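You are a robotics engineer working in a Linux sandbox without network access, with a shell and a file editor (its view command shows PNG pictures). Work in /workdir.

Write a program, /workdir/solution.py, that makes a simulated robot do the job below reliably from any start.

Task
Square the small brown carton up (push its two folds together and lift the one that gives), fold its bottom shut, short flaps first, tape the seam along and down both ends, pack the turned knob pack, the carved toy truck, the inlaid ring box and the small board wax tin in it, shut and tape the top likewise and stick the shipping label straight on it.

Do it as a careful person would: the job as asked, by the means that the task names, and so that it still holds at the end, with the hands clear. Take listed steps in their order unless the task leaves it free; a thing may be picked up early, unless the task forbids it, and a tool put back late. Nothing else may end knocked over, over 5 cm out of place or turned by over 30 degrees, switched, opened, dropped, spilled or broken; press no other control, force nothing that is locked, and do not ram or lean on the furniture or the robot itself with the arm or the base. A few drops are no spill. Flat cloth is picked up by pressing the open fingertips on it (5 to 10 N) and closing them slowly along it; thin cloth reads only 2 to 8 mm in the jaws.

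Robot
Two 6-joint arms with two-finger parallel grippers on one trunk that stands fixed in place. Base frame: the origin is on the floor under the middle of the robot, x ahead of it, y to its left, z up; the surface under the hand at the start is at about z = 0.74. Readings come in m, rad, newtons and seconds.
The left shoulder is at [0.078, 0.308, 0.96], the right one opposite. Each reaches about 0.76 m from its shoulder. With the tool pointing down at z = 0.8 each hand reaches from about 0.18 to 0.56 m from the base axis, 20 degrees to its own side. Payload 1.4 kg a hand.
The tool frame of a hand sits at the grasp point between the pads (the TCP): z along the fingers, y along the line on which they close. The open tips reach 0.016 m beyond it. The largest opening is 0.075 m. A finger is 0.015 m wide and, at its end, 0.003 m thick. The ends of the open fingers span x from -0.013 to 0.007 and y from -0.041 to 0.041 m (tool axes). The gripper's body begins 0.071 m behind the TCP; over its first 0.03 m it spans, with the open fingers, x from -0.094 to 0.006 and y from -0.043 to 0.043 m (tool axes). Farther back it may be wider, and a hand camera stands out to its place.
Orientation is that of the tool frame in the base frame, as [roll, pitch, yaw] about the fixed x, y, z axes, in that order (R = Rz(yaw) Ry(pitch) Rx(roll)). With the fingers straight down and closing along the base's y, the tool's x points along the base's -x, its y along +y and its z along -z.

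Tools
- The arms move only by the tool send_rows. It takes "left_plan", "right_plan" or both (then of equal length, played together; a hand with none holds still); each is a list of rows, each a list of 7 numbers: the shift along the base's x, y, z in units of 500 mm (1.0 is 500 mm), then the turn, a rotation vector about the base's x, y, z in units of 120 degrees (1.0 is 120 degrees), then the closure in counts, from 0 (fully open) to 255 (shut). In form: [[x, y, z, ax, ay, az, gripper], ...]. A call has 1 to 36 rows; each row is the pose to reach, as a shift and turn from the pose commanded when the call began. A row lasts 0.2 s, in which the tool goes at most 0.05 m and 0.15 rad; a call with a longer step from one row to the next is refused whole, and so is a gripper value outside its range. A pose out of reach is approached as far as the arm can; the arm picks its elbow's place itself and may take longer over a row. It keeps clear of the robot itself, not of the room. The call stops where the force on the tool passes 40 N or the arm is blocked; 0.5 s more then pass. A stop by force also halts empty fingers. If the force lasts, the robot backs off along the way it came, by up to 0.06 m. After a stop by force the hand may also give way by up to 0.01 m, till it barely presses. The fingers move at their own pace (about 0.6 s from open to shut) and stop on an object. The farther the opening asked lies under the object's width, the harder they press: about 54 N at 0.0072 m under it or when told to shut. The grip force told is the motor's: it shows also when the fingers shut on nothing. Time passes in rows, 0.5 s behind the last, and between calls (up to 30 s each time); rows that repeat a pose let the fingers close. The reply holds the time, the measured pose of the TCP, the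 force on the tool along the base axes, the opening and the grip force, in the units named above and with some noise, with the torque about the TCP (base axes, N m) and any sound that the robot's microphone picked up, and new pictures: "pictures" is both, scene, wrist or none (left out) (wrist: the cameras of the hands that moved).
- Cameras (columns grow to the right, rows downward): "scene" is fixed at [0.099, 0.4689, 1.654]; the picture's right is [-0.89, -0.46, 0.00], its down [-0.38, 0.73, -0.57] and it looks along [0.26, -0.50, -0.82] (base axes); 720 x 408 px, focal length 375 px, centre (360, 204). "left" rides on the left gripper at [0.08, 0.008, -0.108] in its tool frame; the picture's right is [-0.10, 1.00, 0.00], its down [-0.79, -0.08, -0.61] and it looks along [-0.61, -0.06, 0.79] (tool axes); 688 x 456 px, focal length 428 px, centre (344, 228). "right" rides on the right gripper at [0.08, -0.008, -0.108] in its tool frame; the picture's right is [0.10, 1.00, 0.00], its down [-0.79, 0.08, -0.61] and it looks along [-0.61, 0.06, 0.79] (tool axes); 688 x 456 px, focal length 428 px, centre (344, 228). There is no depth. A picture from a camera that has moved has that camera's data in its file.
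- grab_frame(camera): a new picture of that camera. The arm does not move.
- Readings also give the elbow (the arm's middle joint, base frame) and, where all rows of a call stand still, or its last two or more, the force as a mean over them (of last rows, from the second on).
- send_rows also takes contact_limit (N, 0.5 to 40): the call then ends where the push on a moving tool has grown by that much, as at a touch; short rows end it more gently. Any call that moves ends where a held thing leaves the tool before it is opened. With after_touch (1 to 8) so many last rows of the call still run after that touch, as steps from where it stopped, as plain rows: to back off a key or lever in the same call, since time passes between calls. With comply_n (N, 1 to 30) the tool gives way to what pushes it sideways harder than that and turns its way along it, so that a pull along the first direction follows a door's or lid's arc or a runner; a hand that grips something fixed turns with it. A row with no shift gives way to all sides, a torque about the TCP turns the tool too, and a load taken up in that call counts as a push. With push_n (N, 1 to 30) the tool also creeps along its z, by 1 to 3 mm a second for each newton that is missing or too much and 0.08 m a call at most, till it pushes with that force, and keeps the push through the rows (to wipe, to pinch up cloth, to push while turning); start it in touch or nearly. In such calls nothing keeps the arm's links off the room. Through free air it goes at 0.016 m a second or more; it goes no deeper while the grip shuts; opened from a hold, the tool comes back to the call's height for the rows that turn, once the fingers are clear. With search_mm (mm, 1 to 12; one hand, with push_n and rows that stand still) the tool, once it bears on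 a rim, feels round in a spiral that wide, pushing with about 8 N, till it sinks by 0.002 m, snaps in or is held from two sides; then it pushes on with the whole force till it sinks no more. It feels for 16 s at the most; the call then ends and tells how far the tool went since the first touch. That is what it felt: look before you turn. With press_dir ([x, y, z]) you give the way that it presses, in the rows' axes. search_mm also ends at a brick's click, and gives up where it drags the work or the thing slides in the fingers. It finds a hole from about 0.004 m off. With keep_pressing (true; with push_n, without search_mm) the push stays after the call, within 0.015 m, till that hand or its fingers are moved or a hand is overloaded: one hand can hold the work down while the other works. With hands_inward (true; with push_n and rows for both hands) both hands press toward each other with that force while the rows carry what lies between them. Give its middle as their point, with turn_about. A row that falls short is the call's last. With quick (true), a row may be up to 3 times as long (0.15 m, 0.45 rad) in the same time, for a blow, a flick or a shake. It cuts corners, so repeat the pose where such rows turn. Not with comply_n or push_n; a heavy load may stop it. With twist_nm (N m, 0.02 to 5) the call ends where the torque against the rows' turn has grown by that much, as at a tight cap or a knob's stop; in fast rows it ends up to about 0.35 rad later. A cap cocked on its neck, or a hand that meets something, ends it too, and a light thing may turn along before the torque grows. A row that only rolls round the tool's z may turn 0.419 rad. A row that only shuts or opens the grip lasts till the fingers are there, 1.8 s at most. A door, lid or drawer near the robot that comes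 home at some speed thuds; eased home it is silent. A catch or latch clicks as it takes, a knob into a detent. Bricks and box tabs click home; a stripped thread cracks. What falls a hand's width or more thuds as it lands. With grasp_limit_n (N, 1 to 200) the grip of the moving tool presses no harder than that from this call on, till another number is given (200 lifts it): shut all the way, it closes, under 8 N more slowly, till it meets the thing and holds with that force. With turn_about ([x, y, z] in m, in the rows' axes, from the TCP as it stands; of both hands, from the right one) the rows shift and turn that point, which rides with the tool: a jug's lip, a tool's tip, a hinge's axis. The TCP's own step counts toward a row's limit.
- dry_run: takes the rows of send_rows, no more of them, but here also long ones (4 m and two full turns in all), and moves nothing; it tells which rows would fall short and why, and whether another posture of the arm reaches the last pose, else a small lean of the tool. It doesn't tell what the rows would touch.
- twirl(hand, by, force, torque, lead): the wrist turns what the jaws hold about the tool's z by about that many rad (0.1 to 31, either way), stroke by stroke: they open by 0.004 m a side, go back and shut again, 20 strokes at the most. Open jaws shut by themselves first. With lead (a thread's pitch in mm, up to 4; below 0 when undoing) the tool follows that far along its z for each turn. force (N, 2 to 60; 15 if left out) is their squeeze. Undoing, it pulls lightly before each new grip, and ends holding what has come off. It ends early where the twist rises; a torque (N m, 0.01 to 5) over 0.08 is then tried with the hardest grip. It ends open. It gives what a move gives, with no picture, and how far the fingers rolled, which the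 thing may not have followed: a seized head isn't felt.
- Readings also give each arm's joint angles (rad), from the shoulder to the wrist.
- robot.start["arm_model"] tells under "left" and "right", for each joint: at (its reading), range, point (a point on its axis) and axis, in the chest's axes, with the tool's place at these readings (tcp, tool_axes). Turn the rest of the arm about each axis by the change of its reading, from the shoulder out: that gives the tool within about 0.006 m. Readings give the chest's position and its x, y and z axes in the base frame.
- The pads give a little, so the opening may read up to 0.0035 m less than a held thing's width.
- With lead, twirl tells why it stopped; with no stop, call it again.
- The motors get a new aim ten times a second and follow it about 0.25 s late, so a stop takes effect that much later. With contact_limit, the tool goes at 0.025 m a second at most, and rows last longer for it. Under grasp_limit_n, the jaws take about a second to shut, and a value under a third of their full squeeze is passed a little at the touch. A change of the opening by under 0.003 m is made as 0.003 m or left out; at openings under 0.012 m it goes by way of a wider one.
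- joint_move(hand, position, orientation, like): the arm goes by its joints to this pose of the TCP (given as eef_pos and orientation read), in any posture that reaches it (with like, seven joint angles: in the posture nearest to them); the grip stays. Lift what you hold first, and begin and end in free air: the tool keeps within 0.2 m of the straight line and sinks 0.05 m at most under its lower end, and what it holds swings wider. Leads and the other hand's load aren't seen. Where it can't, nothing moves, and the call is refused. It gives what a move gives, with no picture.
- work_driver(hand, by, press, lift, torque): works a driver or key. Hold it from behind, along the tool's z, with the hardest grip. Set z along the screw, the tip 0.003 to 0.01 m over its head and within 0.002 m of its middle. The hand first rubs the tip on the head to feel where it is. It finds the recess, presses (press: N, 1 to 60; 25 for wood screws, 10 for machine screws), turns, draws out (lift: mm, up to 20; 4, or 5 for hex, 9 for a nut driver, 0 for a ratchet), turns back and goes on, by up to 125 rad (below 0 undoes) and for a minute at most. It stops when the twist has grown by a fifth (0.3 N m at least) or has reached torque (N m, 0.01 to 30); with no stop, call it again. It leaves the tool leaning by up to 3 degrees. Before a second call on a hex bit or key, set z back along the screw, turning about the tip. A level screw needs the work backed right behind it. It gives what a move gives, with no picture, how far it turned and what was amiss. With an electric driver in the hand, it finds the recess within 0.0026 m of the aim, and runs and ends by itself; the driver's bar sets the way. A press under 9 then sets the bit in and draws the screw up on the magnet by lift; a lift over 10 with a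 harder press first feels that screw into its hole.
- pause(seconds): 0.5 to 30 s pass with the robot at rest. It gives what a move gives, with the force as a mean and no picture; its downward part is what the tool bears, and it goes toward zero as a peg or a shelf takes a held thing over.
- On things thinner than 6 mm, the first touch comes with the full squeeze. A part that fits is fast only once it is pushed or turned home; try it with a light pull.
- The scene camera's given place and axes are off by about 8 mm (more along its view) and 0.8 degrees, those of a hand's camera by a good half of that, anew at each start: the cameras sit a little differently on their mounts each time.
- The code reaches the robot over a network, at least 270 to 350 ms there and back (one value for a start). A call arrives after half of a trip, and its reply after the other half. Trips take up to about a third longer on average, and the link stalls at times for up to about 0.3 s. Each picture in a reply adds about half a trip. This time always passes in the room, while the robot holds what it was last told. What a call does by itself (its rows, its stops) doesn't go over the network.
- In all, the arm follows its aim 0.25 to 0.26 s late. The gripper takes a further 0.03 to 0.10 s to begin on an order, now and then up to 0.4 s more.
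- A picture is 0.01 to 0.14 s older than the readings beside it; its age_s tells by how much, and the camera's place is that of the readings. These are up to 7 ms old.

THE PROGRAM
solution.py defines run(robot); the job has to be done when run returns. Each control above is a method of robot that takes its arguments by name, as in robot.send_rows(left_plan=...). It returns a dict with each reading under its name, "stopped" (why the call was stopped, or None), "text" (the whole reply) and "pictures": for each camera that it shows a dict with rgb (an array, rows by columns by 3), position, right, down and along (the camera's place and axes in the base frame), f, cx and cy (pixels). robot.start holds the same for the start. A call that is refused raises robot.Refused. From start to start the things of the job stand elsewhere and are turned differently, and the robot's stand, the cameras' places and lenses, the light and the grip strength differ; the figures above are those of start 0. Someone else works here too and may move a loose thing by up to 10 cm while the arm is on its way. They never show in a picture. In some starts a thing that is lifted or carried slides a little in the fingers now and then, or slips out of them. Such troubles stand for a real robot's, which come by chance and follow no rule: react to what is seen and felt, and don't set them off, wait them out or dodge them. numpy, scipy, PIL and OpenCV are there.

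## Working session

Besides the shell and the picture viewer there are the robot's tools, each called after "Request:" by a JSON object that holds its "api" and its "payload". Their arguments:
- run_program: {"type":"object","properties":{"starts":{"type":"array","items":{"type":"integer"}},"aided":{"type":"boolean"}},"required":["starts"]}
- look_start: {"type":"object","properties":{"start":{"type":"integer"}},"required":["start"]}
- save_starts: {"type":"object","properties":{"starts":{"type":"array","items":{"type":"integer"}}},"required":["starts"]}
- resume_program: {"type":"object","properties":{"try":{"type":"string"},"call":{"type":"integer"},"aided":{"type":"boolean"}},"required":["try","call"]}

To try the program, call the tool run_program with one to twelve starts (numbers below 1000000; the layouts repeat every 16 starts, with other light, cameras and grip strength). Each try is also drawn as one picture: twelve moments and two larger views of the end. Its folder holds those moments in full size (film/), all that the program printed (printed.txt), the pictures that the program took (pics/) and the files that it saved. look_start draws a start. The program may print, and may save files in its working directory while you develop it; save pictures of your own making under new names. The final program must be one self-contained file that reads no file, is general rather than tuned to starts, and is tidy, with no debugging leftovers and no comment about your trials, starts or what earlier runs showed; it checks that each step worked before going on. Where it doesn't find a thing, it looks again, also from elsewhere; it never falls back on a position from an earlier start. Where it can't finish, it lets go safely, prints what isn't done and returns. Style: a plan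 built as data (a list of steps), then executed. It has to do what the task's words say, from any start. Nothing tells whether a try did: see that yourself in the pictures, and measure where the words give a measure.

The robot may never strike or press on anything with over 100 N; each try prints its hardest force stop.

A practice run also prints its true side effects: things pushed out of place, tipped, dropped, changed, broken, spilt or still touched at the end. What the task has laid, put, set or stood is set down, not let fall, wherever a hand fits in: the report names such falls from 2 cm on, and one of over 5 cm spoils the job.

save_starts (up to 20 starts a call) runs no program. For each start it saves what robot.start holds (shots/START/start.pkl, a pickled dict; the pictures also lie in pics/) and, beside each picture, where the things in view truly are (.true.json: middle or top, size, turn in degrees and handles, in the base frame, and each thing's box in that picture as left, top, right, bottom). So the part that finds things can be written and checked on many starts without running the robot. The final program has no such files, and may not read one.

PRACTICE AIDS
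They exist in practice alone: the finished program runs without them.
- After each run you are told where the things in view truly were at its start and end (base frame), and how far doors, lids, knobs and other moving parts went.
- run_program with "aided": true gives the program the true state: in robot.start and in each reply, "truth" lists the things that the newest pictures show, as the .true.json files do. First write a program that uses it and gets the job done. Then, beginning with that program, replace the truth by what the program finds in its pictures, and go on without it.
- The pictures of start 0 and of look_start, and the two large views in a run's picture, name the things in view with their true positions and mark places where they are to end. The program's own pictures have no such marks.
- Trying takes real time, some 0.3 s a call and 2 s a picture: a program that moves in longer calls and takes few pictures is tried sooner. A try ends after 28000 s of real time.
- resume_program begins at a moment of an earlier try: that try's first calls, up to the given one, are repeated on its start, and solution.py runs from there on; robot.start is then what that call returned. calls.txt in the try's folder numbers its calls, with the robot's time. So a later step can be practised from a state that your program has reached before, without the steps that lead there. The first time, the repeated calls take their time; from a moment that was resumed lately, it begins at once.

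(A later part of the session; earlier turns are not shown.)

```bash
cd /workdir && ls && wc -l fin/*.py && cat fin/a_kin.py fin/b_bot.py
```

```text
__pycache__
fin
pics
runs
shots
solution.py
src
start0
tools
  191 fin/a_kin.py
  201 fin/b_bot.py
   70 fin/c_things.py
  274 fin/d_see.py
  102 fin/e_find.py
  223 fin/f_holds.py
   90 fin/g_job.py
    1 fin/z_plan.py
 1152 total
"""Squares up a flat carton, shuts and tapes its bottom, packs it, shuts and tapes its top and labels it.

The work is listed in PLAN at the end of the file. Lengths are metres in the base frame. Places on a
thing are millimetres in that thing's Frame, and angles that are written out are degrees.
"""
import copy
import itertools
import math

import cv2
import numpy as np
from numpy.linalg import norm
from scipy.optimize import least_squares
from scipy.sparse.csgraph import dijkstra
from scipy.spatial.transform import Rotation

rad, deg = math.radians, math.degrees


class Trouble(Exception):
    """A step cannot go on."""


# ---------------------------------------------------------------- geometry

def V(*a): return np.array(a, float)
def unit(v): return np.asarray(v, float) / norm(v)
def rotv(v): return cv2.Rodrigues(np.asarray(v, float))[0]
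def logR(R): return Rotation.from_matrix(R).as_rotvec()
def sin(a): return math.sin(rad(a))
def cos(a): return math.cos(rad(a))
def heading(v): return deg(math.atan2(v[1], v[0]))
def wrap(a, period=360): return (a + period / 2) % period - period / 2
def Rx(a): c, s = cos(a), sin(a); return np.array([[1, 0, 0], [0, c, -s], [0, s, c]])
def Ry(a): c, s = cos(a), sin(a); return np.array([[c, 0, s], [0, 1, 0], [-s, 0, c]])
def Rz(a): c, s = cos(a), sin(a); return np.array([[c, -s, 0], [s, c, 0], [0, 0, 1]])


TABLE = 0.74
ZERO, UP, LEVEL = V(0, 0, 0), V(0, 0, 1), np.eye(3)
DOWN = np.diag(V(-1, 1, -1))
SIGNS = np.array(list(itertools.product((-1, 1), repeat=3)), float)
BALL = np.array([unit(v) for v in itertools.product((-1, 0, 1), repeat=3) if any(v)])


class Frame:
    """A place and a turn. Called with millimetres along its axes, it gives that point in the base frame."""

    def __init__(self, origin, R): self.origin, self.R = V(*origin), R
    def __call__(self, x=0, y=0, z=0): return self.origin + self.R @ V(x, y, z) / 1000
    def along(self, x=0, y=0, z=0): return self.R @ V(x, y, z)
    def local(self, p): return (p - self.origin) @ self.R * 1000
    def box(self, middle, size, turn=LEVEL): return self(*middle), self.R @ turn, V(*size) / 2000
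    def spot(self): return V(*self.origin[:2], heading(self.R[:, 0]))


def on_table(x, y, yaw=0): return Frame((x, y, TABLE), Rz(yaw))
def shifted(spot, x=0, y=0, turn=0): return V(*on_table(*spot)(x, y)[:2], spot[2] + turn)


def corners(boxes):
    """The eight corners of each box. A box is its middle, its axes and its half sizes."""
    return np.array([c + (SIGNS * h) @ A.T for c, A, h in boxes])


def outside(X, half):
    """The signed distance of points from a box about the origin."""
    d = np.abs(X) - half
    return np.sqrt((np.maximum(d, 0) ** 2).sum(-1)) + np.minimum(d.max(-1), 0)


def distance(X, boxes):
    """How far each point stays from the nearest of the boxes."""
    if not boxes: return np.ones(len(X))
    c, A, h = map(np.array, zip(*boxes))
    return outside((X - c[:, None]) @ A, h[:, None]).min(0)


def skin(boxes, gap=0.025):
    """Points along the edges of boxes."""
    return np.vstack([np.linspace(C[i], C[j], int(norm(C[i] - C[j]) / gap) + 2) for C in corners(boxes) for i, j in EDGES])


EDGES = [(i, j) for i in range(8) for j in range(i) if bin(i ^ j).count('1') == 1]

# ---------------------------------------------------------------- the arms

HANDS = ('left', 'right')
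SIDE = {'left': 1, 'right': -1}
OTHER = {'left': 'right', 'right': 'left'}
Q_LOW = V(-2.583, -1.536, 0.035, -1.536, 0.035, -2.059)
Q_HIGH = V(3.019, 2.059, 3.054, 1.536, 3.107, 2.059)
UPPER, FORE, FORE_UP, WRIST = 0.264, math.hypot(0.245, 0.06), math.atan2(0.06, 0.245), 0.074
WRIST_TO_TCP = V(0.044, 0, 0.1663)
TIP = V(-0.002, 0, 0.016)                       # the end of the shut fingers, in the tool frame
STIFF = V(65, 65, 65, 12, 10, 10)               # N m per rad by which a joint trails its aim
DRAG = V(4.5, 10, 8.5, 7.5, 6, 7) / 1000        # rad by which friction holds a joint back
SHELF = (V(-0.1, 0, 0.8335), LEVEL, V(0.265, 0.42, 0.0115))
MAST = (V(-0.3, 0, 0.8), LEVEL, V(0.268, 0.074, 0.45))
HULL = np.array([[-44, 0, -125, 33], [-44, 0, -85, 30], [-80, 0, -85, 15], [0, 0, -85, 12], [-44, 30, -85, 15],
                 [-44, -30, -85, 15], [80, 0, -108, 20], [40, 0, -120, 8], [-20, 0, -40, 15], [0, 0, 10, 4]]) / 1000


def shoulder(hand): return V(0.06, 0.3 * SIDE[hand], 0.96)


def tool(az=0, tilt=0, roll=0):
    """The tool leaning by tilt from straight down so that it points towards az, then rolled."""
    return Rz(az) @ Ry(-tilt) @ DOWN @ Rz(roll)


def chain(hand, q):
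    """The tool's place and turn, and a point on each joint's axis with that axis."""
    s, base = SIDE[hand], shoulder(hand)
    Z = Rz(-s * deg(q[0])); start = base + Z[:, 0] * 0.02
    elbow = start + Z @ V(math.sin(q[1]), 0, math.cos(q[1])) * UPPER
    a = q[1] + q[2] - math.pi / 2
    wrist = elbow + Z @ V(math.cos(a - FORE_UP), 0, -math.sin(a - FORE_UP)) * FORE
    A = Z @ Ry(deg(a + q[3]) - 90); B = A @ Rx(s * (deg(q[4]) - 90)); R = B @ Rz(s * deg(q[5])) @ DOWN
    ball = wrist - A[:, 2] * WRIST
    return (ball + R @ WRIST_TO_TCP, R, np.array([base, start, elbow, wrist, ball, ball]),
            np.array([V(0, 0, -s), Z[:, 1], Z[:, 1], Z[:, 1], s * A[:, 0], s * B[:, 2]]))


def fk(hand, q): return chain(hand, q)[:2]


def jacobian(hand, q, pt=ZERO):
    """How the tool point pt moves with each joint."""
    p, R, points, axes = chain(hand, q)
    return np.cross(axes, p + R @ pt - points).T


def ik(hand, p, R):
    """Joint angles, and the margin in rad to the nearest limit (negative: out of reach)."""
    s = SIDE[hand]; w = p - R @ WRIST_TO_TCP - shoulder(hand)
    yaw = math.atan2(w[1], w[0]); M = Rz(-deg(yaw)) @ R @ DOWN
    swing = -math.asin(max(-1, min(1, M[1, 2]))); pitch = math.atan2(M[0, 2], M[2, 2])
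    x = math.hypot(w[0], w[1]) - 0.02 + WRIST * math.sin(pitch); z = w[2] + WRIST * math.cos(pitch)
    d = math.hypot(x, z)
    bend = math.acos(max(-1, min(1, (d * d - UPPER ** 2 - FORE ** 2) / (2 * UPPER * FORE))))
    lift = math.atan2(x, z) - math.atan2(FORE * math.sin(bend), UPPER + FORE * math.cos(bend))
    q = V(-s * yaw, lift, bend + FORE_UP, pitch - lift - bend - FORE_UP + math.pi, s * swing + math.pi / 2,
          s * math.atan2(M[1, 0], M[1, 1]))
    return q, min((q - Q_LOW).min(), (Q_HIGH - q).min(), (UPPER + FORE - d - 0.01) * 6)


def balls(hand, q):
    """The arm as balls: their middles and radii."""
    p, R, P, _ = chain(hand, q)
    arm = [P[2], (P[2] + P[3]) / 2, 0.25 * P[2] + 0.75 * P[3], P[3], P[4]]
    return np.vstack([arm, p + HULL[:, :3] @ R.T]), np.r_[0.04, 0.03, 0.03, 0.035, 0.035, HULL[:, 3]]


def leeway(hand, X, r):
    """How far an arm's balls stay from the robot's own body, beyond the gap that the robot keeps."""
    post = outside(X - shoulder(hand) + UP * 0.08, UP * 0.08) - 0.057
    return (np.minimum(distance(X, [SHELF, MAST]), post) - r).min() - 0.015


def apart(X, r, Y, s):
    """How far two arms' balls stay from each other, beyond the gap that the robot keeps."""
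    return (norm(X[:, None] - Y, axis=2) - r[:, None] - s).min() - 0.045


def finger_points(gap, side):
    """Points on the skin of one finger, in the tool frame."""
    P = []
    for back in (0, 10, 20, 32, 44, 56, 70, 87):
        flare = min(3 + 0.18 * min(back, 20) + 0.65 * max(back - 20, 0), 30)
        for x in np.linspace(-max(9, 8 + back * 0.98), 6, 2 + back // 20):
            P += [(x, side * (gap * 500 + y), 16 - back) for y in (0, flare)]
    return np.array(P) / 1000


PALM = np.array([(x, y, z) for z in (-71, -101) for x in np.linspace(-94, 6, 6) for y in (-43, -22, 0, 22, 43)]
                + [(-44 + 31 * cos(a), 31 * sin(a), z) for z in (-120, -145, -170) for a in range(0, 360, 45)]
                + [(x, 0, -128 + x / 8) for x in (0, 20, 40, 60)]
                + [(80 + x, y, -108 + z) for x in (-18, 18) for y in (-22, 22) for z in (-22, 8)]) / 1000
FINGER, FINGER_SIDE = np.vstack([finger_points(0, -1), finger_points(0, 1)]), np.repeat((-1, 1), len(finger_points(0, 1)))


def hand_points(gap):
    """Points on the skin of a hand, in the tool frame."""
    return np.vstack([FINGER + np.outer(FINGER_SIDE, V(0, gap / 2, 0)), PALM])


def counts(gap):
    """The closure that gives this opening, in mm."""
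    return int(round(np.interp(gap, (0, 16.6, 27, 40, 45.6, 51, 61, 75), (255, 200, 160, 120, 100, 80, 50, 0))))

# ---------------------------------------------------------------- moving

class Way:
    """A waypoint: the tool point pt at p, the tool turned to R, the fingers gap mm open, exerting the force F at pt.

    None keeps what is. With joints, the way there is straight in joint angles rather than in space.
    """

    def __init__(self, p=None, R=None, gap=None, F=ZERO, pt=TIP, joints=False):
        self.p, self.R, self.gap, self.F, self.pt, self.joints = p, R, gap, V(*F), pt, joints

    def but(self, **changes):
        other = copy.copy(self); vars(other).update(changes)
        return other

    def back(self, mm, up=0):
        """The same, drawn back along the tool and raised, without force."""
        return self.but(p=self.p + (UP * up - self.R[:, 2] * mm) / 1000, F=ZERO)

    def solve(self, hand): return ik(hand, self.p - self.R @ self.pt, self.R)


def joint_way(hand, q, gap=None): return Way(*fk(hand, q), gap, pt=ZERO, joints=True)


class Arm:
    """One arm: where it is meant to be, and the aim that puts it there in spite of soft joints and friction."""

    def __init__(self, hand, reply):
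        self.hand = hand
        self.offset = np.zeros(6)       # true joint angles less the readings
        self.load = None                # where a held weight acts, in the tool frame, and that weight
        self.held = np.zeros((0, 3))    # points on a held thing, in the tool frame
        self.take(reply); self.reset()
        self.opening = 75 if self.gap > 70 else 0

    def take(self, reply):
        self.read = V(*reply[self.hand + '_eef_pos']), Rotation.from_euler('xyz', reply[self.hand + '_orientation']).as_matrix()
        self.q_read = ik(self.hand, *self.read)[0]
        self.gap = reply[self.hand + '_finger_gap'] * 1000

    def reset(self):
        self.sent, self.q = self.read, self.q_read + self.offset
        self.slip, self.trim, self.push = np.zeros((3, 6))

    def pose(self, pt=TIP):
        p, R = fk(self.hand, self.q_read + self.offset)
        return p + R @ pt, R

    def goal(self, pt=TIP):
        p, R = fk(self.hand, self.q)
        return Way(p + R @ pt, R, pt=pt)

    def give(self, q, pt, F): return jacobian(self.hand, q, pt).T @ F / STIFF

    def exerts(self, pt=TIP):
        """The force that the hand exerts at pt, from how far the joints trail their aim."""
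        q = self.q_read + self.offset
        trail = ik(self.hand, *self.sent)[0] - self.q_read - self.slip * DRAG
        if self.load: trail -= self.give(q, self.load[0], UP * self.load[1])
        return np.linalg.lstsq(jacobian(self.hand, q, pt).T / (STIFF * DRAG)[:, None], trail / DRAG, rcond=None)[0]

    def solve(self, p, R, pt):
        q = ik(self.hand, p - R @ pt, R)[0]
        if norm(fk(self.hand, q)[0] + R @ pt - p) > 1e-4 or (q - self.offset < Q_LOW).any() or (q - self.offset > Q_HIGH).any():
            raise Trouble(f'the {self.hand} arm cannot reach {np.round(p, 3)}')
        return q

    def ends(self, way):
        now = self.goal(way.pt)
        return now.p, now.R, now.p if way.p is None else way.p, now.R if way.R is None else way.R

    def count(self, way, step, turn):
        p0, R0, p1, R1 = self.ends(way)
        joints = abs(self.solve(p1, R1, way.pt) - self.q).max()
        return math.ceil(max(norm(p1 - p0) * 1000 / step, norm(logR(R1 @ R0.T)) / turn, joints / turn, 1) - 1e-6)

    def rows(self, way, n):
        p0, R0, p1, R1 = self.ends(way); turn = logR(R1 @ R0.T)
        q0, q1 = self.q, self.solve(p1, R1, way.pt)
        push0, push1 = self.push, self.give(q1, way.pt, way.F)
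        if way.gap is not None: self.opening = way.gap
        rows = []
        for k in np.arange(1, n + 1) / n:
            q = q0 + (q1 - q0) * k if way.joints else self.solve(p0 + (p1 - p0) * k, rotv(turn * k) @ R0, way.pt)
            self.slip = np.clip(self.slip + (q - self.q) / 0.003, -1, 1)
            self.trim = self.trim * np.exp(-abs(q - self.q) / 0.015)
            self.q, self.push = q, push0 + (push1 - push0) * k
            aim = q - self.offset + self.slip * DRAG + self.push + self.trim
            if self.load: aim += self.give(q, self.load[0], UP * self.load[1])
            rows.append((*fk(self.hand, np.clip(aim, Q_LOW + 0.003, Q_HIGH - 0.003)), counts(self.opening)))
        return rows


def clearance(hand, q, points, boxes, other=None):
    """How far an arm stays from the table and the boxes; the robot's own parts count with a 15 mm bonus."""
    p, R = fk(hand, q); X, r = balls(hand, q); P = p + points @ R.T
    own = min(leeway(hand, X, r), apart(X, r, *other) if other else 1)
    return min(own + 0.015, P[:, 2].min() - TABLE, distance(P, boxes).min(), (distance(X[:5], boxes) - r[:5]).min())


class Bot:
    """Both arms, and the calls that move them."""

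    def __init__(self, robot):
        self.robot, self.reply = robot, robot.start
        self.arms = {hand: Arm(hand, robot.start) for hand in HANDS}
        self.left, self.right = self.arms.values()
        self.rng = np.random.default_rng(0)

    def call(self, name, **args):
        self.reply = getattr(self.robot, name)(**args)
        if 'left_eef_pos' in self.reply:
            for arm in self.arms.values(): arm.take(self.reply)
        return self.reply

    def move(self, ways, step=30, turn=0.12, hold=0, **options):
        """Plays each hand's waypoints together, in rows of step mm. False where the robot stopped them."""
        ways = {self.arms[h]: w if isinstance(w, list) else [w] for h, w in ways.items()}
        rows, before = {a: [] for a in ways}, {a: dict(vars(a)) for a in ways}
        try:
            for k in range(max(map(len, ways.values()))):
                now = {a: w[k] for a, w in ways.items() if k < len(w)}
                n = max(a.count(w, step, turn) for a, w in now.items())
                for a in ways: rows[a] += a.rows(now[a], n) if a in now else rows[a][-1:] * n
        except Trouble:
            for a in ways: vars(a).update(before[a])
            raise
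        short = [{a: (*a.sent, 0) for a in ways}]
        for row in zip(*rows.values()):
            pairs = {a: (p0, R0, p - p0, logR(R @ R0.T), grip) for (a, (p0, R0, _)), (p, R, grip) in zip(short[-1].items(), row)}
            n = math.ceil(max(max(norm(d) / 0.048, norm(t) / 0.145, 0.001) for _, _, d, t, _ in pairs.values()))
            short += [{a: (p + d * j / n, rotv(t * j / n) @ R, grip) for a, (p, R, d, t, grip) in pairs.items()} for j in range(1, n + 1)]
        short = short[1:] + short[-1:] * hold
        for k in range(0, len(short), 36):
            part = short[k:k + 36]
            plans = {a.hand + '_plan': [[*map(float, (p - a.sent[0]) / 0.5), *map(float, logR(R @ a.sent[1].T) / rad(120)), grip]
                                        for p, R, grip in (row[a] for row in part)] for a in ways}
            self.call('send_rows', **plans, **options)
            if self.reply['stopped'] or 'out of reach' in self.reply['text']:
                for a in self.arms.values() if self.reply['stopped'] else ways: a.reset()
                return False
            for a in ways: a.sent = part[-1][a][:2]
        return True

    def settle(self, *hands, within=1.5, tries=2):
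        """Takes out what is left between goal and readings, in free air."""
        for _ in range(tries):
            off = [a for a in map(self.arms.get, hands) if norm(a.pose()[0] - a.goal().p) > within / 1000]
            if not off: return
            for a in off:
                miss = a.q - a.q_read - a.offset
                miss *= abs(miss) > 0.002
                slip = np.where(miss == 0, a.slip, np.sign(miss))
                a.trim, a.slip = a.trim + miss * (0.5 + 0.5 * (slip * a.slip > 0.5)), slip
            self.move({a.hand: Way() for a in off}, hold=1)

    def route(self, hand, goal, gap, boxes, wanted=0.025):
        """Joint postures that lead a hand to the posture goal, clear of the boxes and of the other arm."""
        arm = self.arms[hand]; other = balls(OTHER[hand], self.arms[OTHER[hand]].q)
        points = np.vstack([hand_points(gap / 1000), hand_points(arm.opening / 1000)[:len(FINGER)], arm.held])
        ends = [(fk(hand, q), clearance(hand, q, points, boxes, other)) for q in (arm.q, goal)]

        def free(q):
            p = fk(hand, q)[0]
            need = min([wanted] + [c - 0.004 + 0.15 * norm(p - p0) for (p0, _), c in ends])
            return clearance(hand, q, points, boxes, other) > need

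        def open_between(a, b): return all(map(free, np.linspace(a, b, int(abs(b - a).max() / 0.045) + 3)[1:-1]))

        if open_between(arm.q, goal): return [goal]
        nodes, blocked, passed = [arm.q, goal], set(), set()
        for spread in (0.03, 0.08, 0.15, 0.25):
            for _ in range(40):
                (p, R), _ = ends[self.rng.integers(2)]
                k = self.rng.uniform(0.3, 1.5) * spread
                q, margin = ik(hand, p + (UP - R[:, 2] * self.rng.uniform() + self.rng.normal(size=3) * 0.5) * k,
                               rotv(self.rng.normal(size=3) * k * 2) @ R)
                for q in (q, q + (goal - arm.q) * self.rng.uniform(-0.6, 0.6) * (self.rng.random(6) < 0.5)):
                    if margin > 0.08 and (q > Q_LOW + 0.08).all() and (q < Q_HIGH - 0.08).all() and free(q): nodes.append(q)
            Q = np.array(nodes); cost = norm((Q[:, None] - Q) * V(1, 1, 1, 0.6, 0.6, 0.4), axis=2) + 0.1
            for _ in range(120):
                for i, j in blocked: cost[i, j] = cost[j, i] = 0
                length, came = dijkstra(cost, indices=1, return_predecessors=True)
                if np.isinf(length[0]): break
                path = [0]
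                while path[-1] != 1: path.append(came[path[-1]])
                for edge in zip(path, path[1:]):
                    if edge not in passed and not open_between(*Q[list(edge)]): blocked.add(edge); break
                    passed.add(edge)
                else:
                    return list(Q[path[1:]])
        raise Trouble(f'the {hand} hand finds no free way')

    def travel(self, hand, way, boxes, turn=0.13, **options):
        """Takes a hand through free air to a waypoint."""
        arm = self.arms[hand]; gap = arm.opening if way.gap is None else way.gap
        path = self.route(hand, arm.solve(way.p, way.R, way.pt), gap, boxes)
        if not self.move({hand: [joint_way(hand, q, gap) for q in path]}, step=45, turn=turn, hold=1, **options):
            raise Trouble(f'the {hand} hand was stopped on its way')
```

```bash
cd /workdir && cat fin/c_things.py fin/g_job.py fin/z_plan.py src/devtail.py tools/b.sh
```

```text
# ---------------------------------------------------------------- the things

BOARD, FLAP = 3.5, 75.5                 # the card's thickness and a flap's length, mm
LENGTH, WIDTH, HEIGHT = 220, 150, 101   # the carton inside, mm
GOODS = {'knob pack': (80, 48, 36), 'toy truck': (92, 44, 38), 'ring box': (52, 52, 38), 'wax tin': (56, 56, 30)}
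LABEL, LABEL_HEIGHT, LEAFLET_LEAN = (76, 114, 0.2), 75, 35
ROLL, ROLLER = V(40, 8, 29), V(151, -52, 29)    # the tape roll's and the roller's middles in the gun's frame


def panels(frame, skew, upper, lower):
    """The carton's twelve panels as boxes, about the middle of its walls: x along the seam, z along the tube.

    Walls and flaps go round from the long wall at -y; a flap is 0 degrees open and 90 shut.
    """
    slant = V(cos(skew), sin(skew), 0) * WIDTH / 2; long = V(LENGTH / 2, 0, 0)
    folds = [-long - slant, long - slant, long + slant, -long + slant]; boxes = []
    for k in range(4):
        a, b = folds[k], folds[(k + 1) % 4]
        width = norm(b - a); u = (b - a) / width; inward = V(-u[1], u[0], 0)
        half = HEIGHT / 2 - BOARD * (k % 2)
        boxes.append(frame.box((a + b - inward * BOARD) / 2, (width, BOARD, 2 * half), np.c_[u, inward, UP]))
        for end, angle in ((1, upper[k]), (-1, lower[k])):
            out, under = UP * end * cos(angle) + inward * sin(angle), inward * cos(angle) - UP * end * sin(angle)
            boxes.append(frame.box((a + b + out * FLAP - under * BOARD) / 2 + UP * end * half,
                                   (width - 2 * BOARD, BOARD, FLAP), np.c_[u, under, out]))
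    return boxes


class Carton:
    """The carton's state. Its frame lies on the table: under the lower long wall's middle while the carton
    lies (the upper end then points along -y), and under the carton's middle while it stands."""

    def __init__(self, spot, lying=True, skew=2, upper=(0, 0, 0, 0), lower=(0, 0, 0, 0)):
        self.spot, self.lying, self.skew, self.upper, self.lower = V(*spot), lying, skew, V(*upper), V(*lower)

    def but(self, **changes): return Carton(**{**vars(self), **changes})

    @property
    def frame(self): return on_table(*self.spot)

    @property
    def rim(self):
        """The height of the long flaps' upper hinges while it stands, mm."""
        return HEIGHT + (BOARD if self.lower.min() > 45 else FLAP)

    @property
    def middle(self):
        at = self.frame
        if self.lying: return Frame(at(WIDTH / 2 * cos(self.skew), 0, BOARD + WIDTH / 2 * sin(self.skew)), at.R @ Rx(90))
        return Frame(at(0, 0, self.rim - HEIGHT / 2), at.R)

    def boxes(self): return panels(self.middle, self.skew, self.upper, self.lower)


def block(size, middle): return V(*middle) + SIGNS * size / 2
def disc(r, z, x=0, y=0): return np.array([(x + r * cos(a), y + r * sin(a), z) for a in range(0, 360, 15)])
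def gun_boxes(at): return [at.box(ROLL, (100, 100, 58)), at.box((-85, -18, 27), (140, 30, 34)), at.box((125, -35, 29), (80, 60, 58))]


GUN_SKIN = np.vstack([disc(r, z, *c[:2])[::k] for r, c, k in ((55, ROLL, 2), (12, ROLLER, 4)) for z in (0, 58)] + [block((140, 24, 34), (-85, -18, 27))])


def shape(name, spot):
    """A thing's boxes where it stands at spot (x, y and yaw)."""
    at = on_table(*spot)
    if name == 'gun': return gun_boxes(at)
    if name == 'feeder': return [at.box((0, 26, 37.5), (120, 118, 75)), at.box((0, 0, LABEL_HEIGHT), LABEL)]
    if name == 'leaflet': return [at.box((110, 0, 124), (30, 520, 330), Ry(LEAFLET_LEAN))]
    return [at.box((0, 0, GOODS[name][2] / 2), GOODS[name])]

# ---------------------------------------------------------------- the job's state

REST = {'left': Way(V(0.26, 0.40, 0.99), tool(25, 10), pt=ZERO), 'right': Way(V(0.26, -0.44, 0.99), tool(-30, 10), pt=ZERO)}
CAMERA_AT = {hand: V(0.08, 0.008 * SIDE[hand], -0.108) for hand in HANDS}


def camera_axes(hand):
    """A hand camera's right, down and along in the tool frame, as columns."""
    along, down = unit((-0.61, -0.06 * SIDE[hand], 0.79)), V(-0.79, -0.08 * SIDE[hand], -0.61)
    right = unit(np.cross(down, along))
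    return np.c_[right, np.cross(along, right), along]


def watching(hand, eye, target, roll):
    """The waypoint that puts a hand's camera at eye, with target above the fingers in its picture."""
    along = unit(target - eye); down = rotv(along * rad(roll)) @ unit(np.cross(along, np.cross(V(1, 0, 0), along)))
    R = np.c_[np.cross(down, along), down, along] @ Rx(-13) @ camera_axes(hand).T
    return Way(eye, R, 75, pt=CAMERA_AT[hand])


class Job(Bot):
    """The robot, its cameras and what it knows of the table."""

    def __init__(self, robot):
        super().__init__(robot)
        self.carton, self.spots = None, {}      # spots: x, y and yaw of each thing that stands on the table
        self.near, self.side = 0.35, 0.3        # the table's near edge (x) and left edge (y)

    def boxes(self, *without):
        """What stands on the table, as boxes."""
        things = [box for name, spot in self.spots.items() if name not in without for box in shape(name, spot)]
        return things + ([] if 'carton' in without else self.carton.boxes())

    def rest(self, *hands, boxes=None):
        for hand in hands or HANDS:
            if norm(self.arms[hand].goal(ZERO).p - REST[hand].p) > 0.03:
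                self.travel(hand, REST[hand], boxes or self.boxes())

    def viewpoints(self, hand, targets, boxes, reach):
        """One viewpoint on each target, in postures that differ as much as they can, in a short order."""
        points, other = hand_points(0.075), balls(OTHER[hand], self.arms[OTHER[hand]].q)
        chosen = []
        for target in targets:
            fine = []
            for _ in range(600):
                slant = unit(V(*self.rng.normal(size=2) * 0.55, 1))
                way = watching(hand, target + slant * self.rng.uniform(*reach), target, self.rng.uniform(-180, 180))
                q, margin = way.solve(hand)
                ordinary = margin > 0.2 and slant[2] > 0.6 and chain(hand, q)[2][3:, 0].min() > 0.14 and abs(q[4] - math.pi / 2) < 0.9
                if ordinary and clearance(hand, q, points, boxes, other) > 0.035:
                    fine.append((min([norm((q - c) * V(1.5, 1.5, 1.5, 1, 1, 0.6)) for c, _ in chosen] + [9]), q, way))
                    if len(fine) == 25: break
            if fine: chosen.append(max(fine, key=lambda f: f[0])[1:])
        q = self.arms[hand].q
        while chosen:
            q, way = chosen.pop(int(np.argmin([abs(c - q).max() for c, _ in chosen])))
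            yield way

    def tour(self, hand, targets, boxes, reach=(0.27, 0.42)):
        """Takes a hand's picture of each target that it can get a view of."""
        for way in self.viewpoints(hand, targets, boxes, reach):
            try: self.travel(hand, way, boxes)
            except Trouble: continue
            yield self.eyes.look(hand)


UNEXPLORED = [(V(0.5, 0, TABLE), LEVEL, V(0.4, 1, 0.09)), (V(0.86, -0.3, TABLE), LEVEL, V(0.3, 0.4, 0.4)),
              (V(0.4, 0.9, 1), LEVEL, V(1, 0.33, 1)), (V(0.4, -1, 1), LEVEL, V(1, 0.28, 1))]
OVERVIEW = {'left': [(0.27, 0.2), (0.5, 0.25), (0.52, 0.05)], 'right': [(0.45, -0.5), (0.64, -0.3), (0.24, -0.35)]}
CARTON_MARKS = {'left': [(-70, -70), (-70, 70), (-40, 0), (0, -60), (0, 60), (-70, 0)],
                'right': [(-50, -70), (-50, 70), (200, -70), (200, 70), (75, 0), (150, 0)]}


def survey(job):
    """Looks at the table from many postures, and calibrates arms and cameras on the flat carton."""
    first = [job.eyes.refresh(View(camera, job.robot.start['pictures'][camera], job.arms)) for camera in ('scene', 'right')]
    job.rest(boxes=UNEXPLORED)
    views = job.views = [job.eyes.look('scene')]
    spot = flat_carton(first + views)
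    for hand in ('right', 'left'):
        views += job.tour(hand, [V(x, y, TABLE) for x, y in OVERVIEW[hand]], UNEXPLORED, (0.36, 0.48))
        if spot is None: spot = flat_carton(views)
        if spot is None: raise Trouble('the flat carton is not to be seen')
        views += job.tour(hand, [on_table(*spot)(*mark) for mark in CARTON_MARKS[hand]], UNEXPLORED)
        job.rest(hand, boxes=UNEXPLORED)
    job.rough = spot
    job.carton, share = job.eyes.calibrate(views, spot)
    print(share)

PLAN = [('survey', survey)]

# ======== dev
import pickle, time
def fmt(v, k=0): return '[' + ' '.join(f'{x:.{k}f}' for x in v) + ']'
def _slim(v):
    w = copy.copy(v)
    for k in ('light', 'strength', 'hue', 'brown', 'hidden'): vars(w).pop(k, None)
    return w
class Dev(Job):
    n = 0; T = {}; trace = False; shots = []
    def call(s, name, **a):
        r = Job.call(s, name, **a); s.n += 1
        if r.get('truth'): s.T = {**s.T, **{t['name'].replace('small brown ', ''): t for t in r['truth']}}
        if r.get('stopped') or 'out of reach' in r.get('text', ''): print(f'  #{s.n} NOTE', str(r['stopped'])[:90], [l[:120] for l in r['text'].split('\n') if 'reach' in l])
        s.heard = [l for l in r.get('text', '').split('\n') if l.startswith('heard')]
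        if s.heard and not s.trace: print(f'  #{s.n}', *s.heard)
        return r
    def move(s, ways, **k):
        ok = Job.move(s, ways, **k)
        if s.trace and not any(w.joints for ws in ways.values() for w in (ws if isinstance(ws, list) else [ws])): s.say({h: (w[-1] if isinstance(w, list) else w).pt for h, w in ways.items()})
        return ok
    def say(s, pts):
        o = f'#{s.n}'; at = s.carton.frame
        for h, pt in pts.items():
            a = s.arms[h]; o += f" {h[0]}{fmt(at.local(a.pose(pt)[0]))} F{fmt(a.exerts(pt) @ at.R)}" + (f' g{a.gap:.0f}' if 0.5 < a.gap < 73 else '')
        print(o, s.state(), *s.heard)
    def state(s):
        T = s.T
        o = ' '.join(f"{''.join(w[0] for w in n.split()[1:-1])}{'W' if 'wall' in n else ''}={t['now']:.0f}" for n, t in sorted(T.items()) if 'now' in t and abs(t['now']) >= 1.5 and n not in ('carton back wall', 'carton right wall') and (s.carton.lower.min() < 45 or 'bottom' not in n))
        if 'carton' in T: o += f" c{fmt(V(*T['carton']['centre']) * 1000)}{T['carton']['yaw']:.0f}/{T['carton']['tilt']}"
        return o
def _enc(o):
    if isinstance(o, (Arm, Eyes, Carton, Frame, Way, View)): return ('@', type(o).__name__, {k: _enc(v) for k, v in vars(_slim(o) if isinstance(o, View) else o).items() if k != 'bot'})
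    if isinstance(o, dict): return {k: _enc(v) for k, v in o.items()}
    if isinstance(o, (list, tuple)): return type(o)(map(_enc, o))
    return o
def _dec(o):
    if isinstance(o, tuple) and len(o) == 3 and isinstance(o[0], str) and o[0] == '@':
        x = object.__new__(globals()[o[1]]); vars(x).update(_dec(o[2])); return x
    if isinstance(o, dict): return {k: _dec(v) for k, v in o.items()}
    if isinstance(o, (list, tuple)): return type(o)(map(_dec, o))
    return o
def save_state(job, path, views=False):
    pickle.dump(_enc({k: v for k, v in vars(job).items() if k not in ('robot', 'reply', 'left', 'right', 'trace') and (views or k != 'views')}), open(path, 'wb'))
def load_state(path, robot=None):
    job = Dev(robot) if robot else object.__new__(Dev)
    vars(job).update(_dec(pickle.load(open(path, 'rb')))); job.eyes.bot = job; job.left, job.right = job.arms['left'], job.arms['right']
    if robot:
        for a in job.arms.values(): a.take(robot.start)
    return job
def run(robot):
    import traceback
    job = load_state(f'/workdir/runs/{RESUME}/s{FIRST}.pkl', robot) if RESUME else Dev(robot)
    for k, (what, step, *args) in enumerate(PLAN):
        if not FIRST <= k <= LAST: continue
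        job.trace = k in TRACE; t = time.process_time()
        try: step(job, *args)
        except Exception as e:
            print(f'FAILED {k} {what} #{job.n}:', e if isinstance(e, Trouble) else traceback.format_exc()[-900:]); save_state(job, 'fail.pkl', True); return
        save_state(job, f's{k + 1}.pkl', k == 0); vars(job).pop('views', None)
        print(f'{k} {what} #{job.n} t{job.reply.get("time_s", 0):.0f} cpu{time.process_time() - t:.0f}', job.state() if job.trace else '')
#!/bin/bash
# b.sh FIRST LAST TRACE [resume run] [extra file]
cd /workdir; cat fin/*.py src/devtail.py $5 > solution.py; echo "FIRST, LAST, TRACE, RESUME = $1, $2, [$3], '$4'" >> solution.py; python3 -m py_compile solution.py
```

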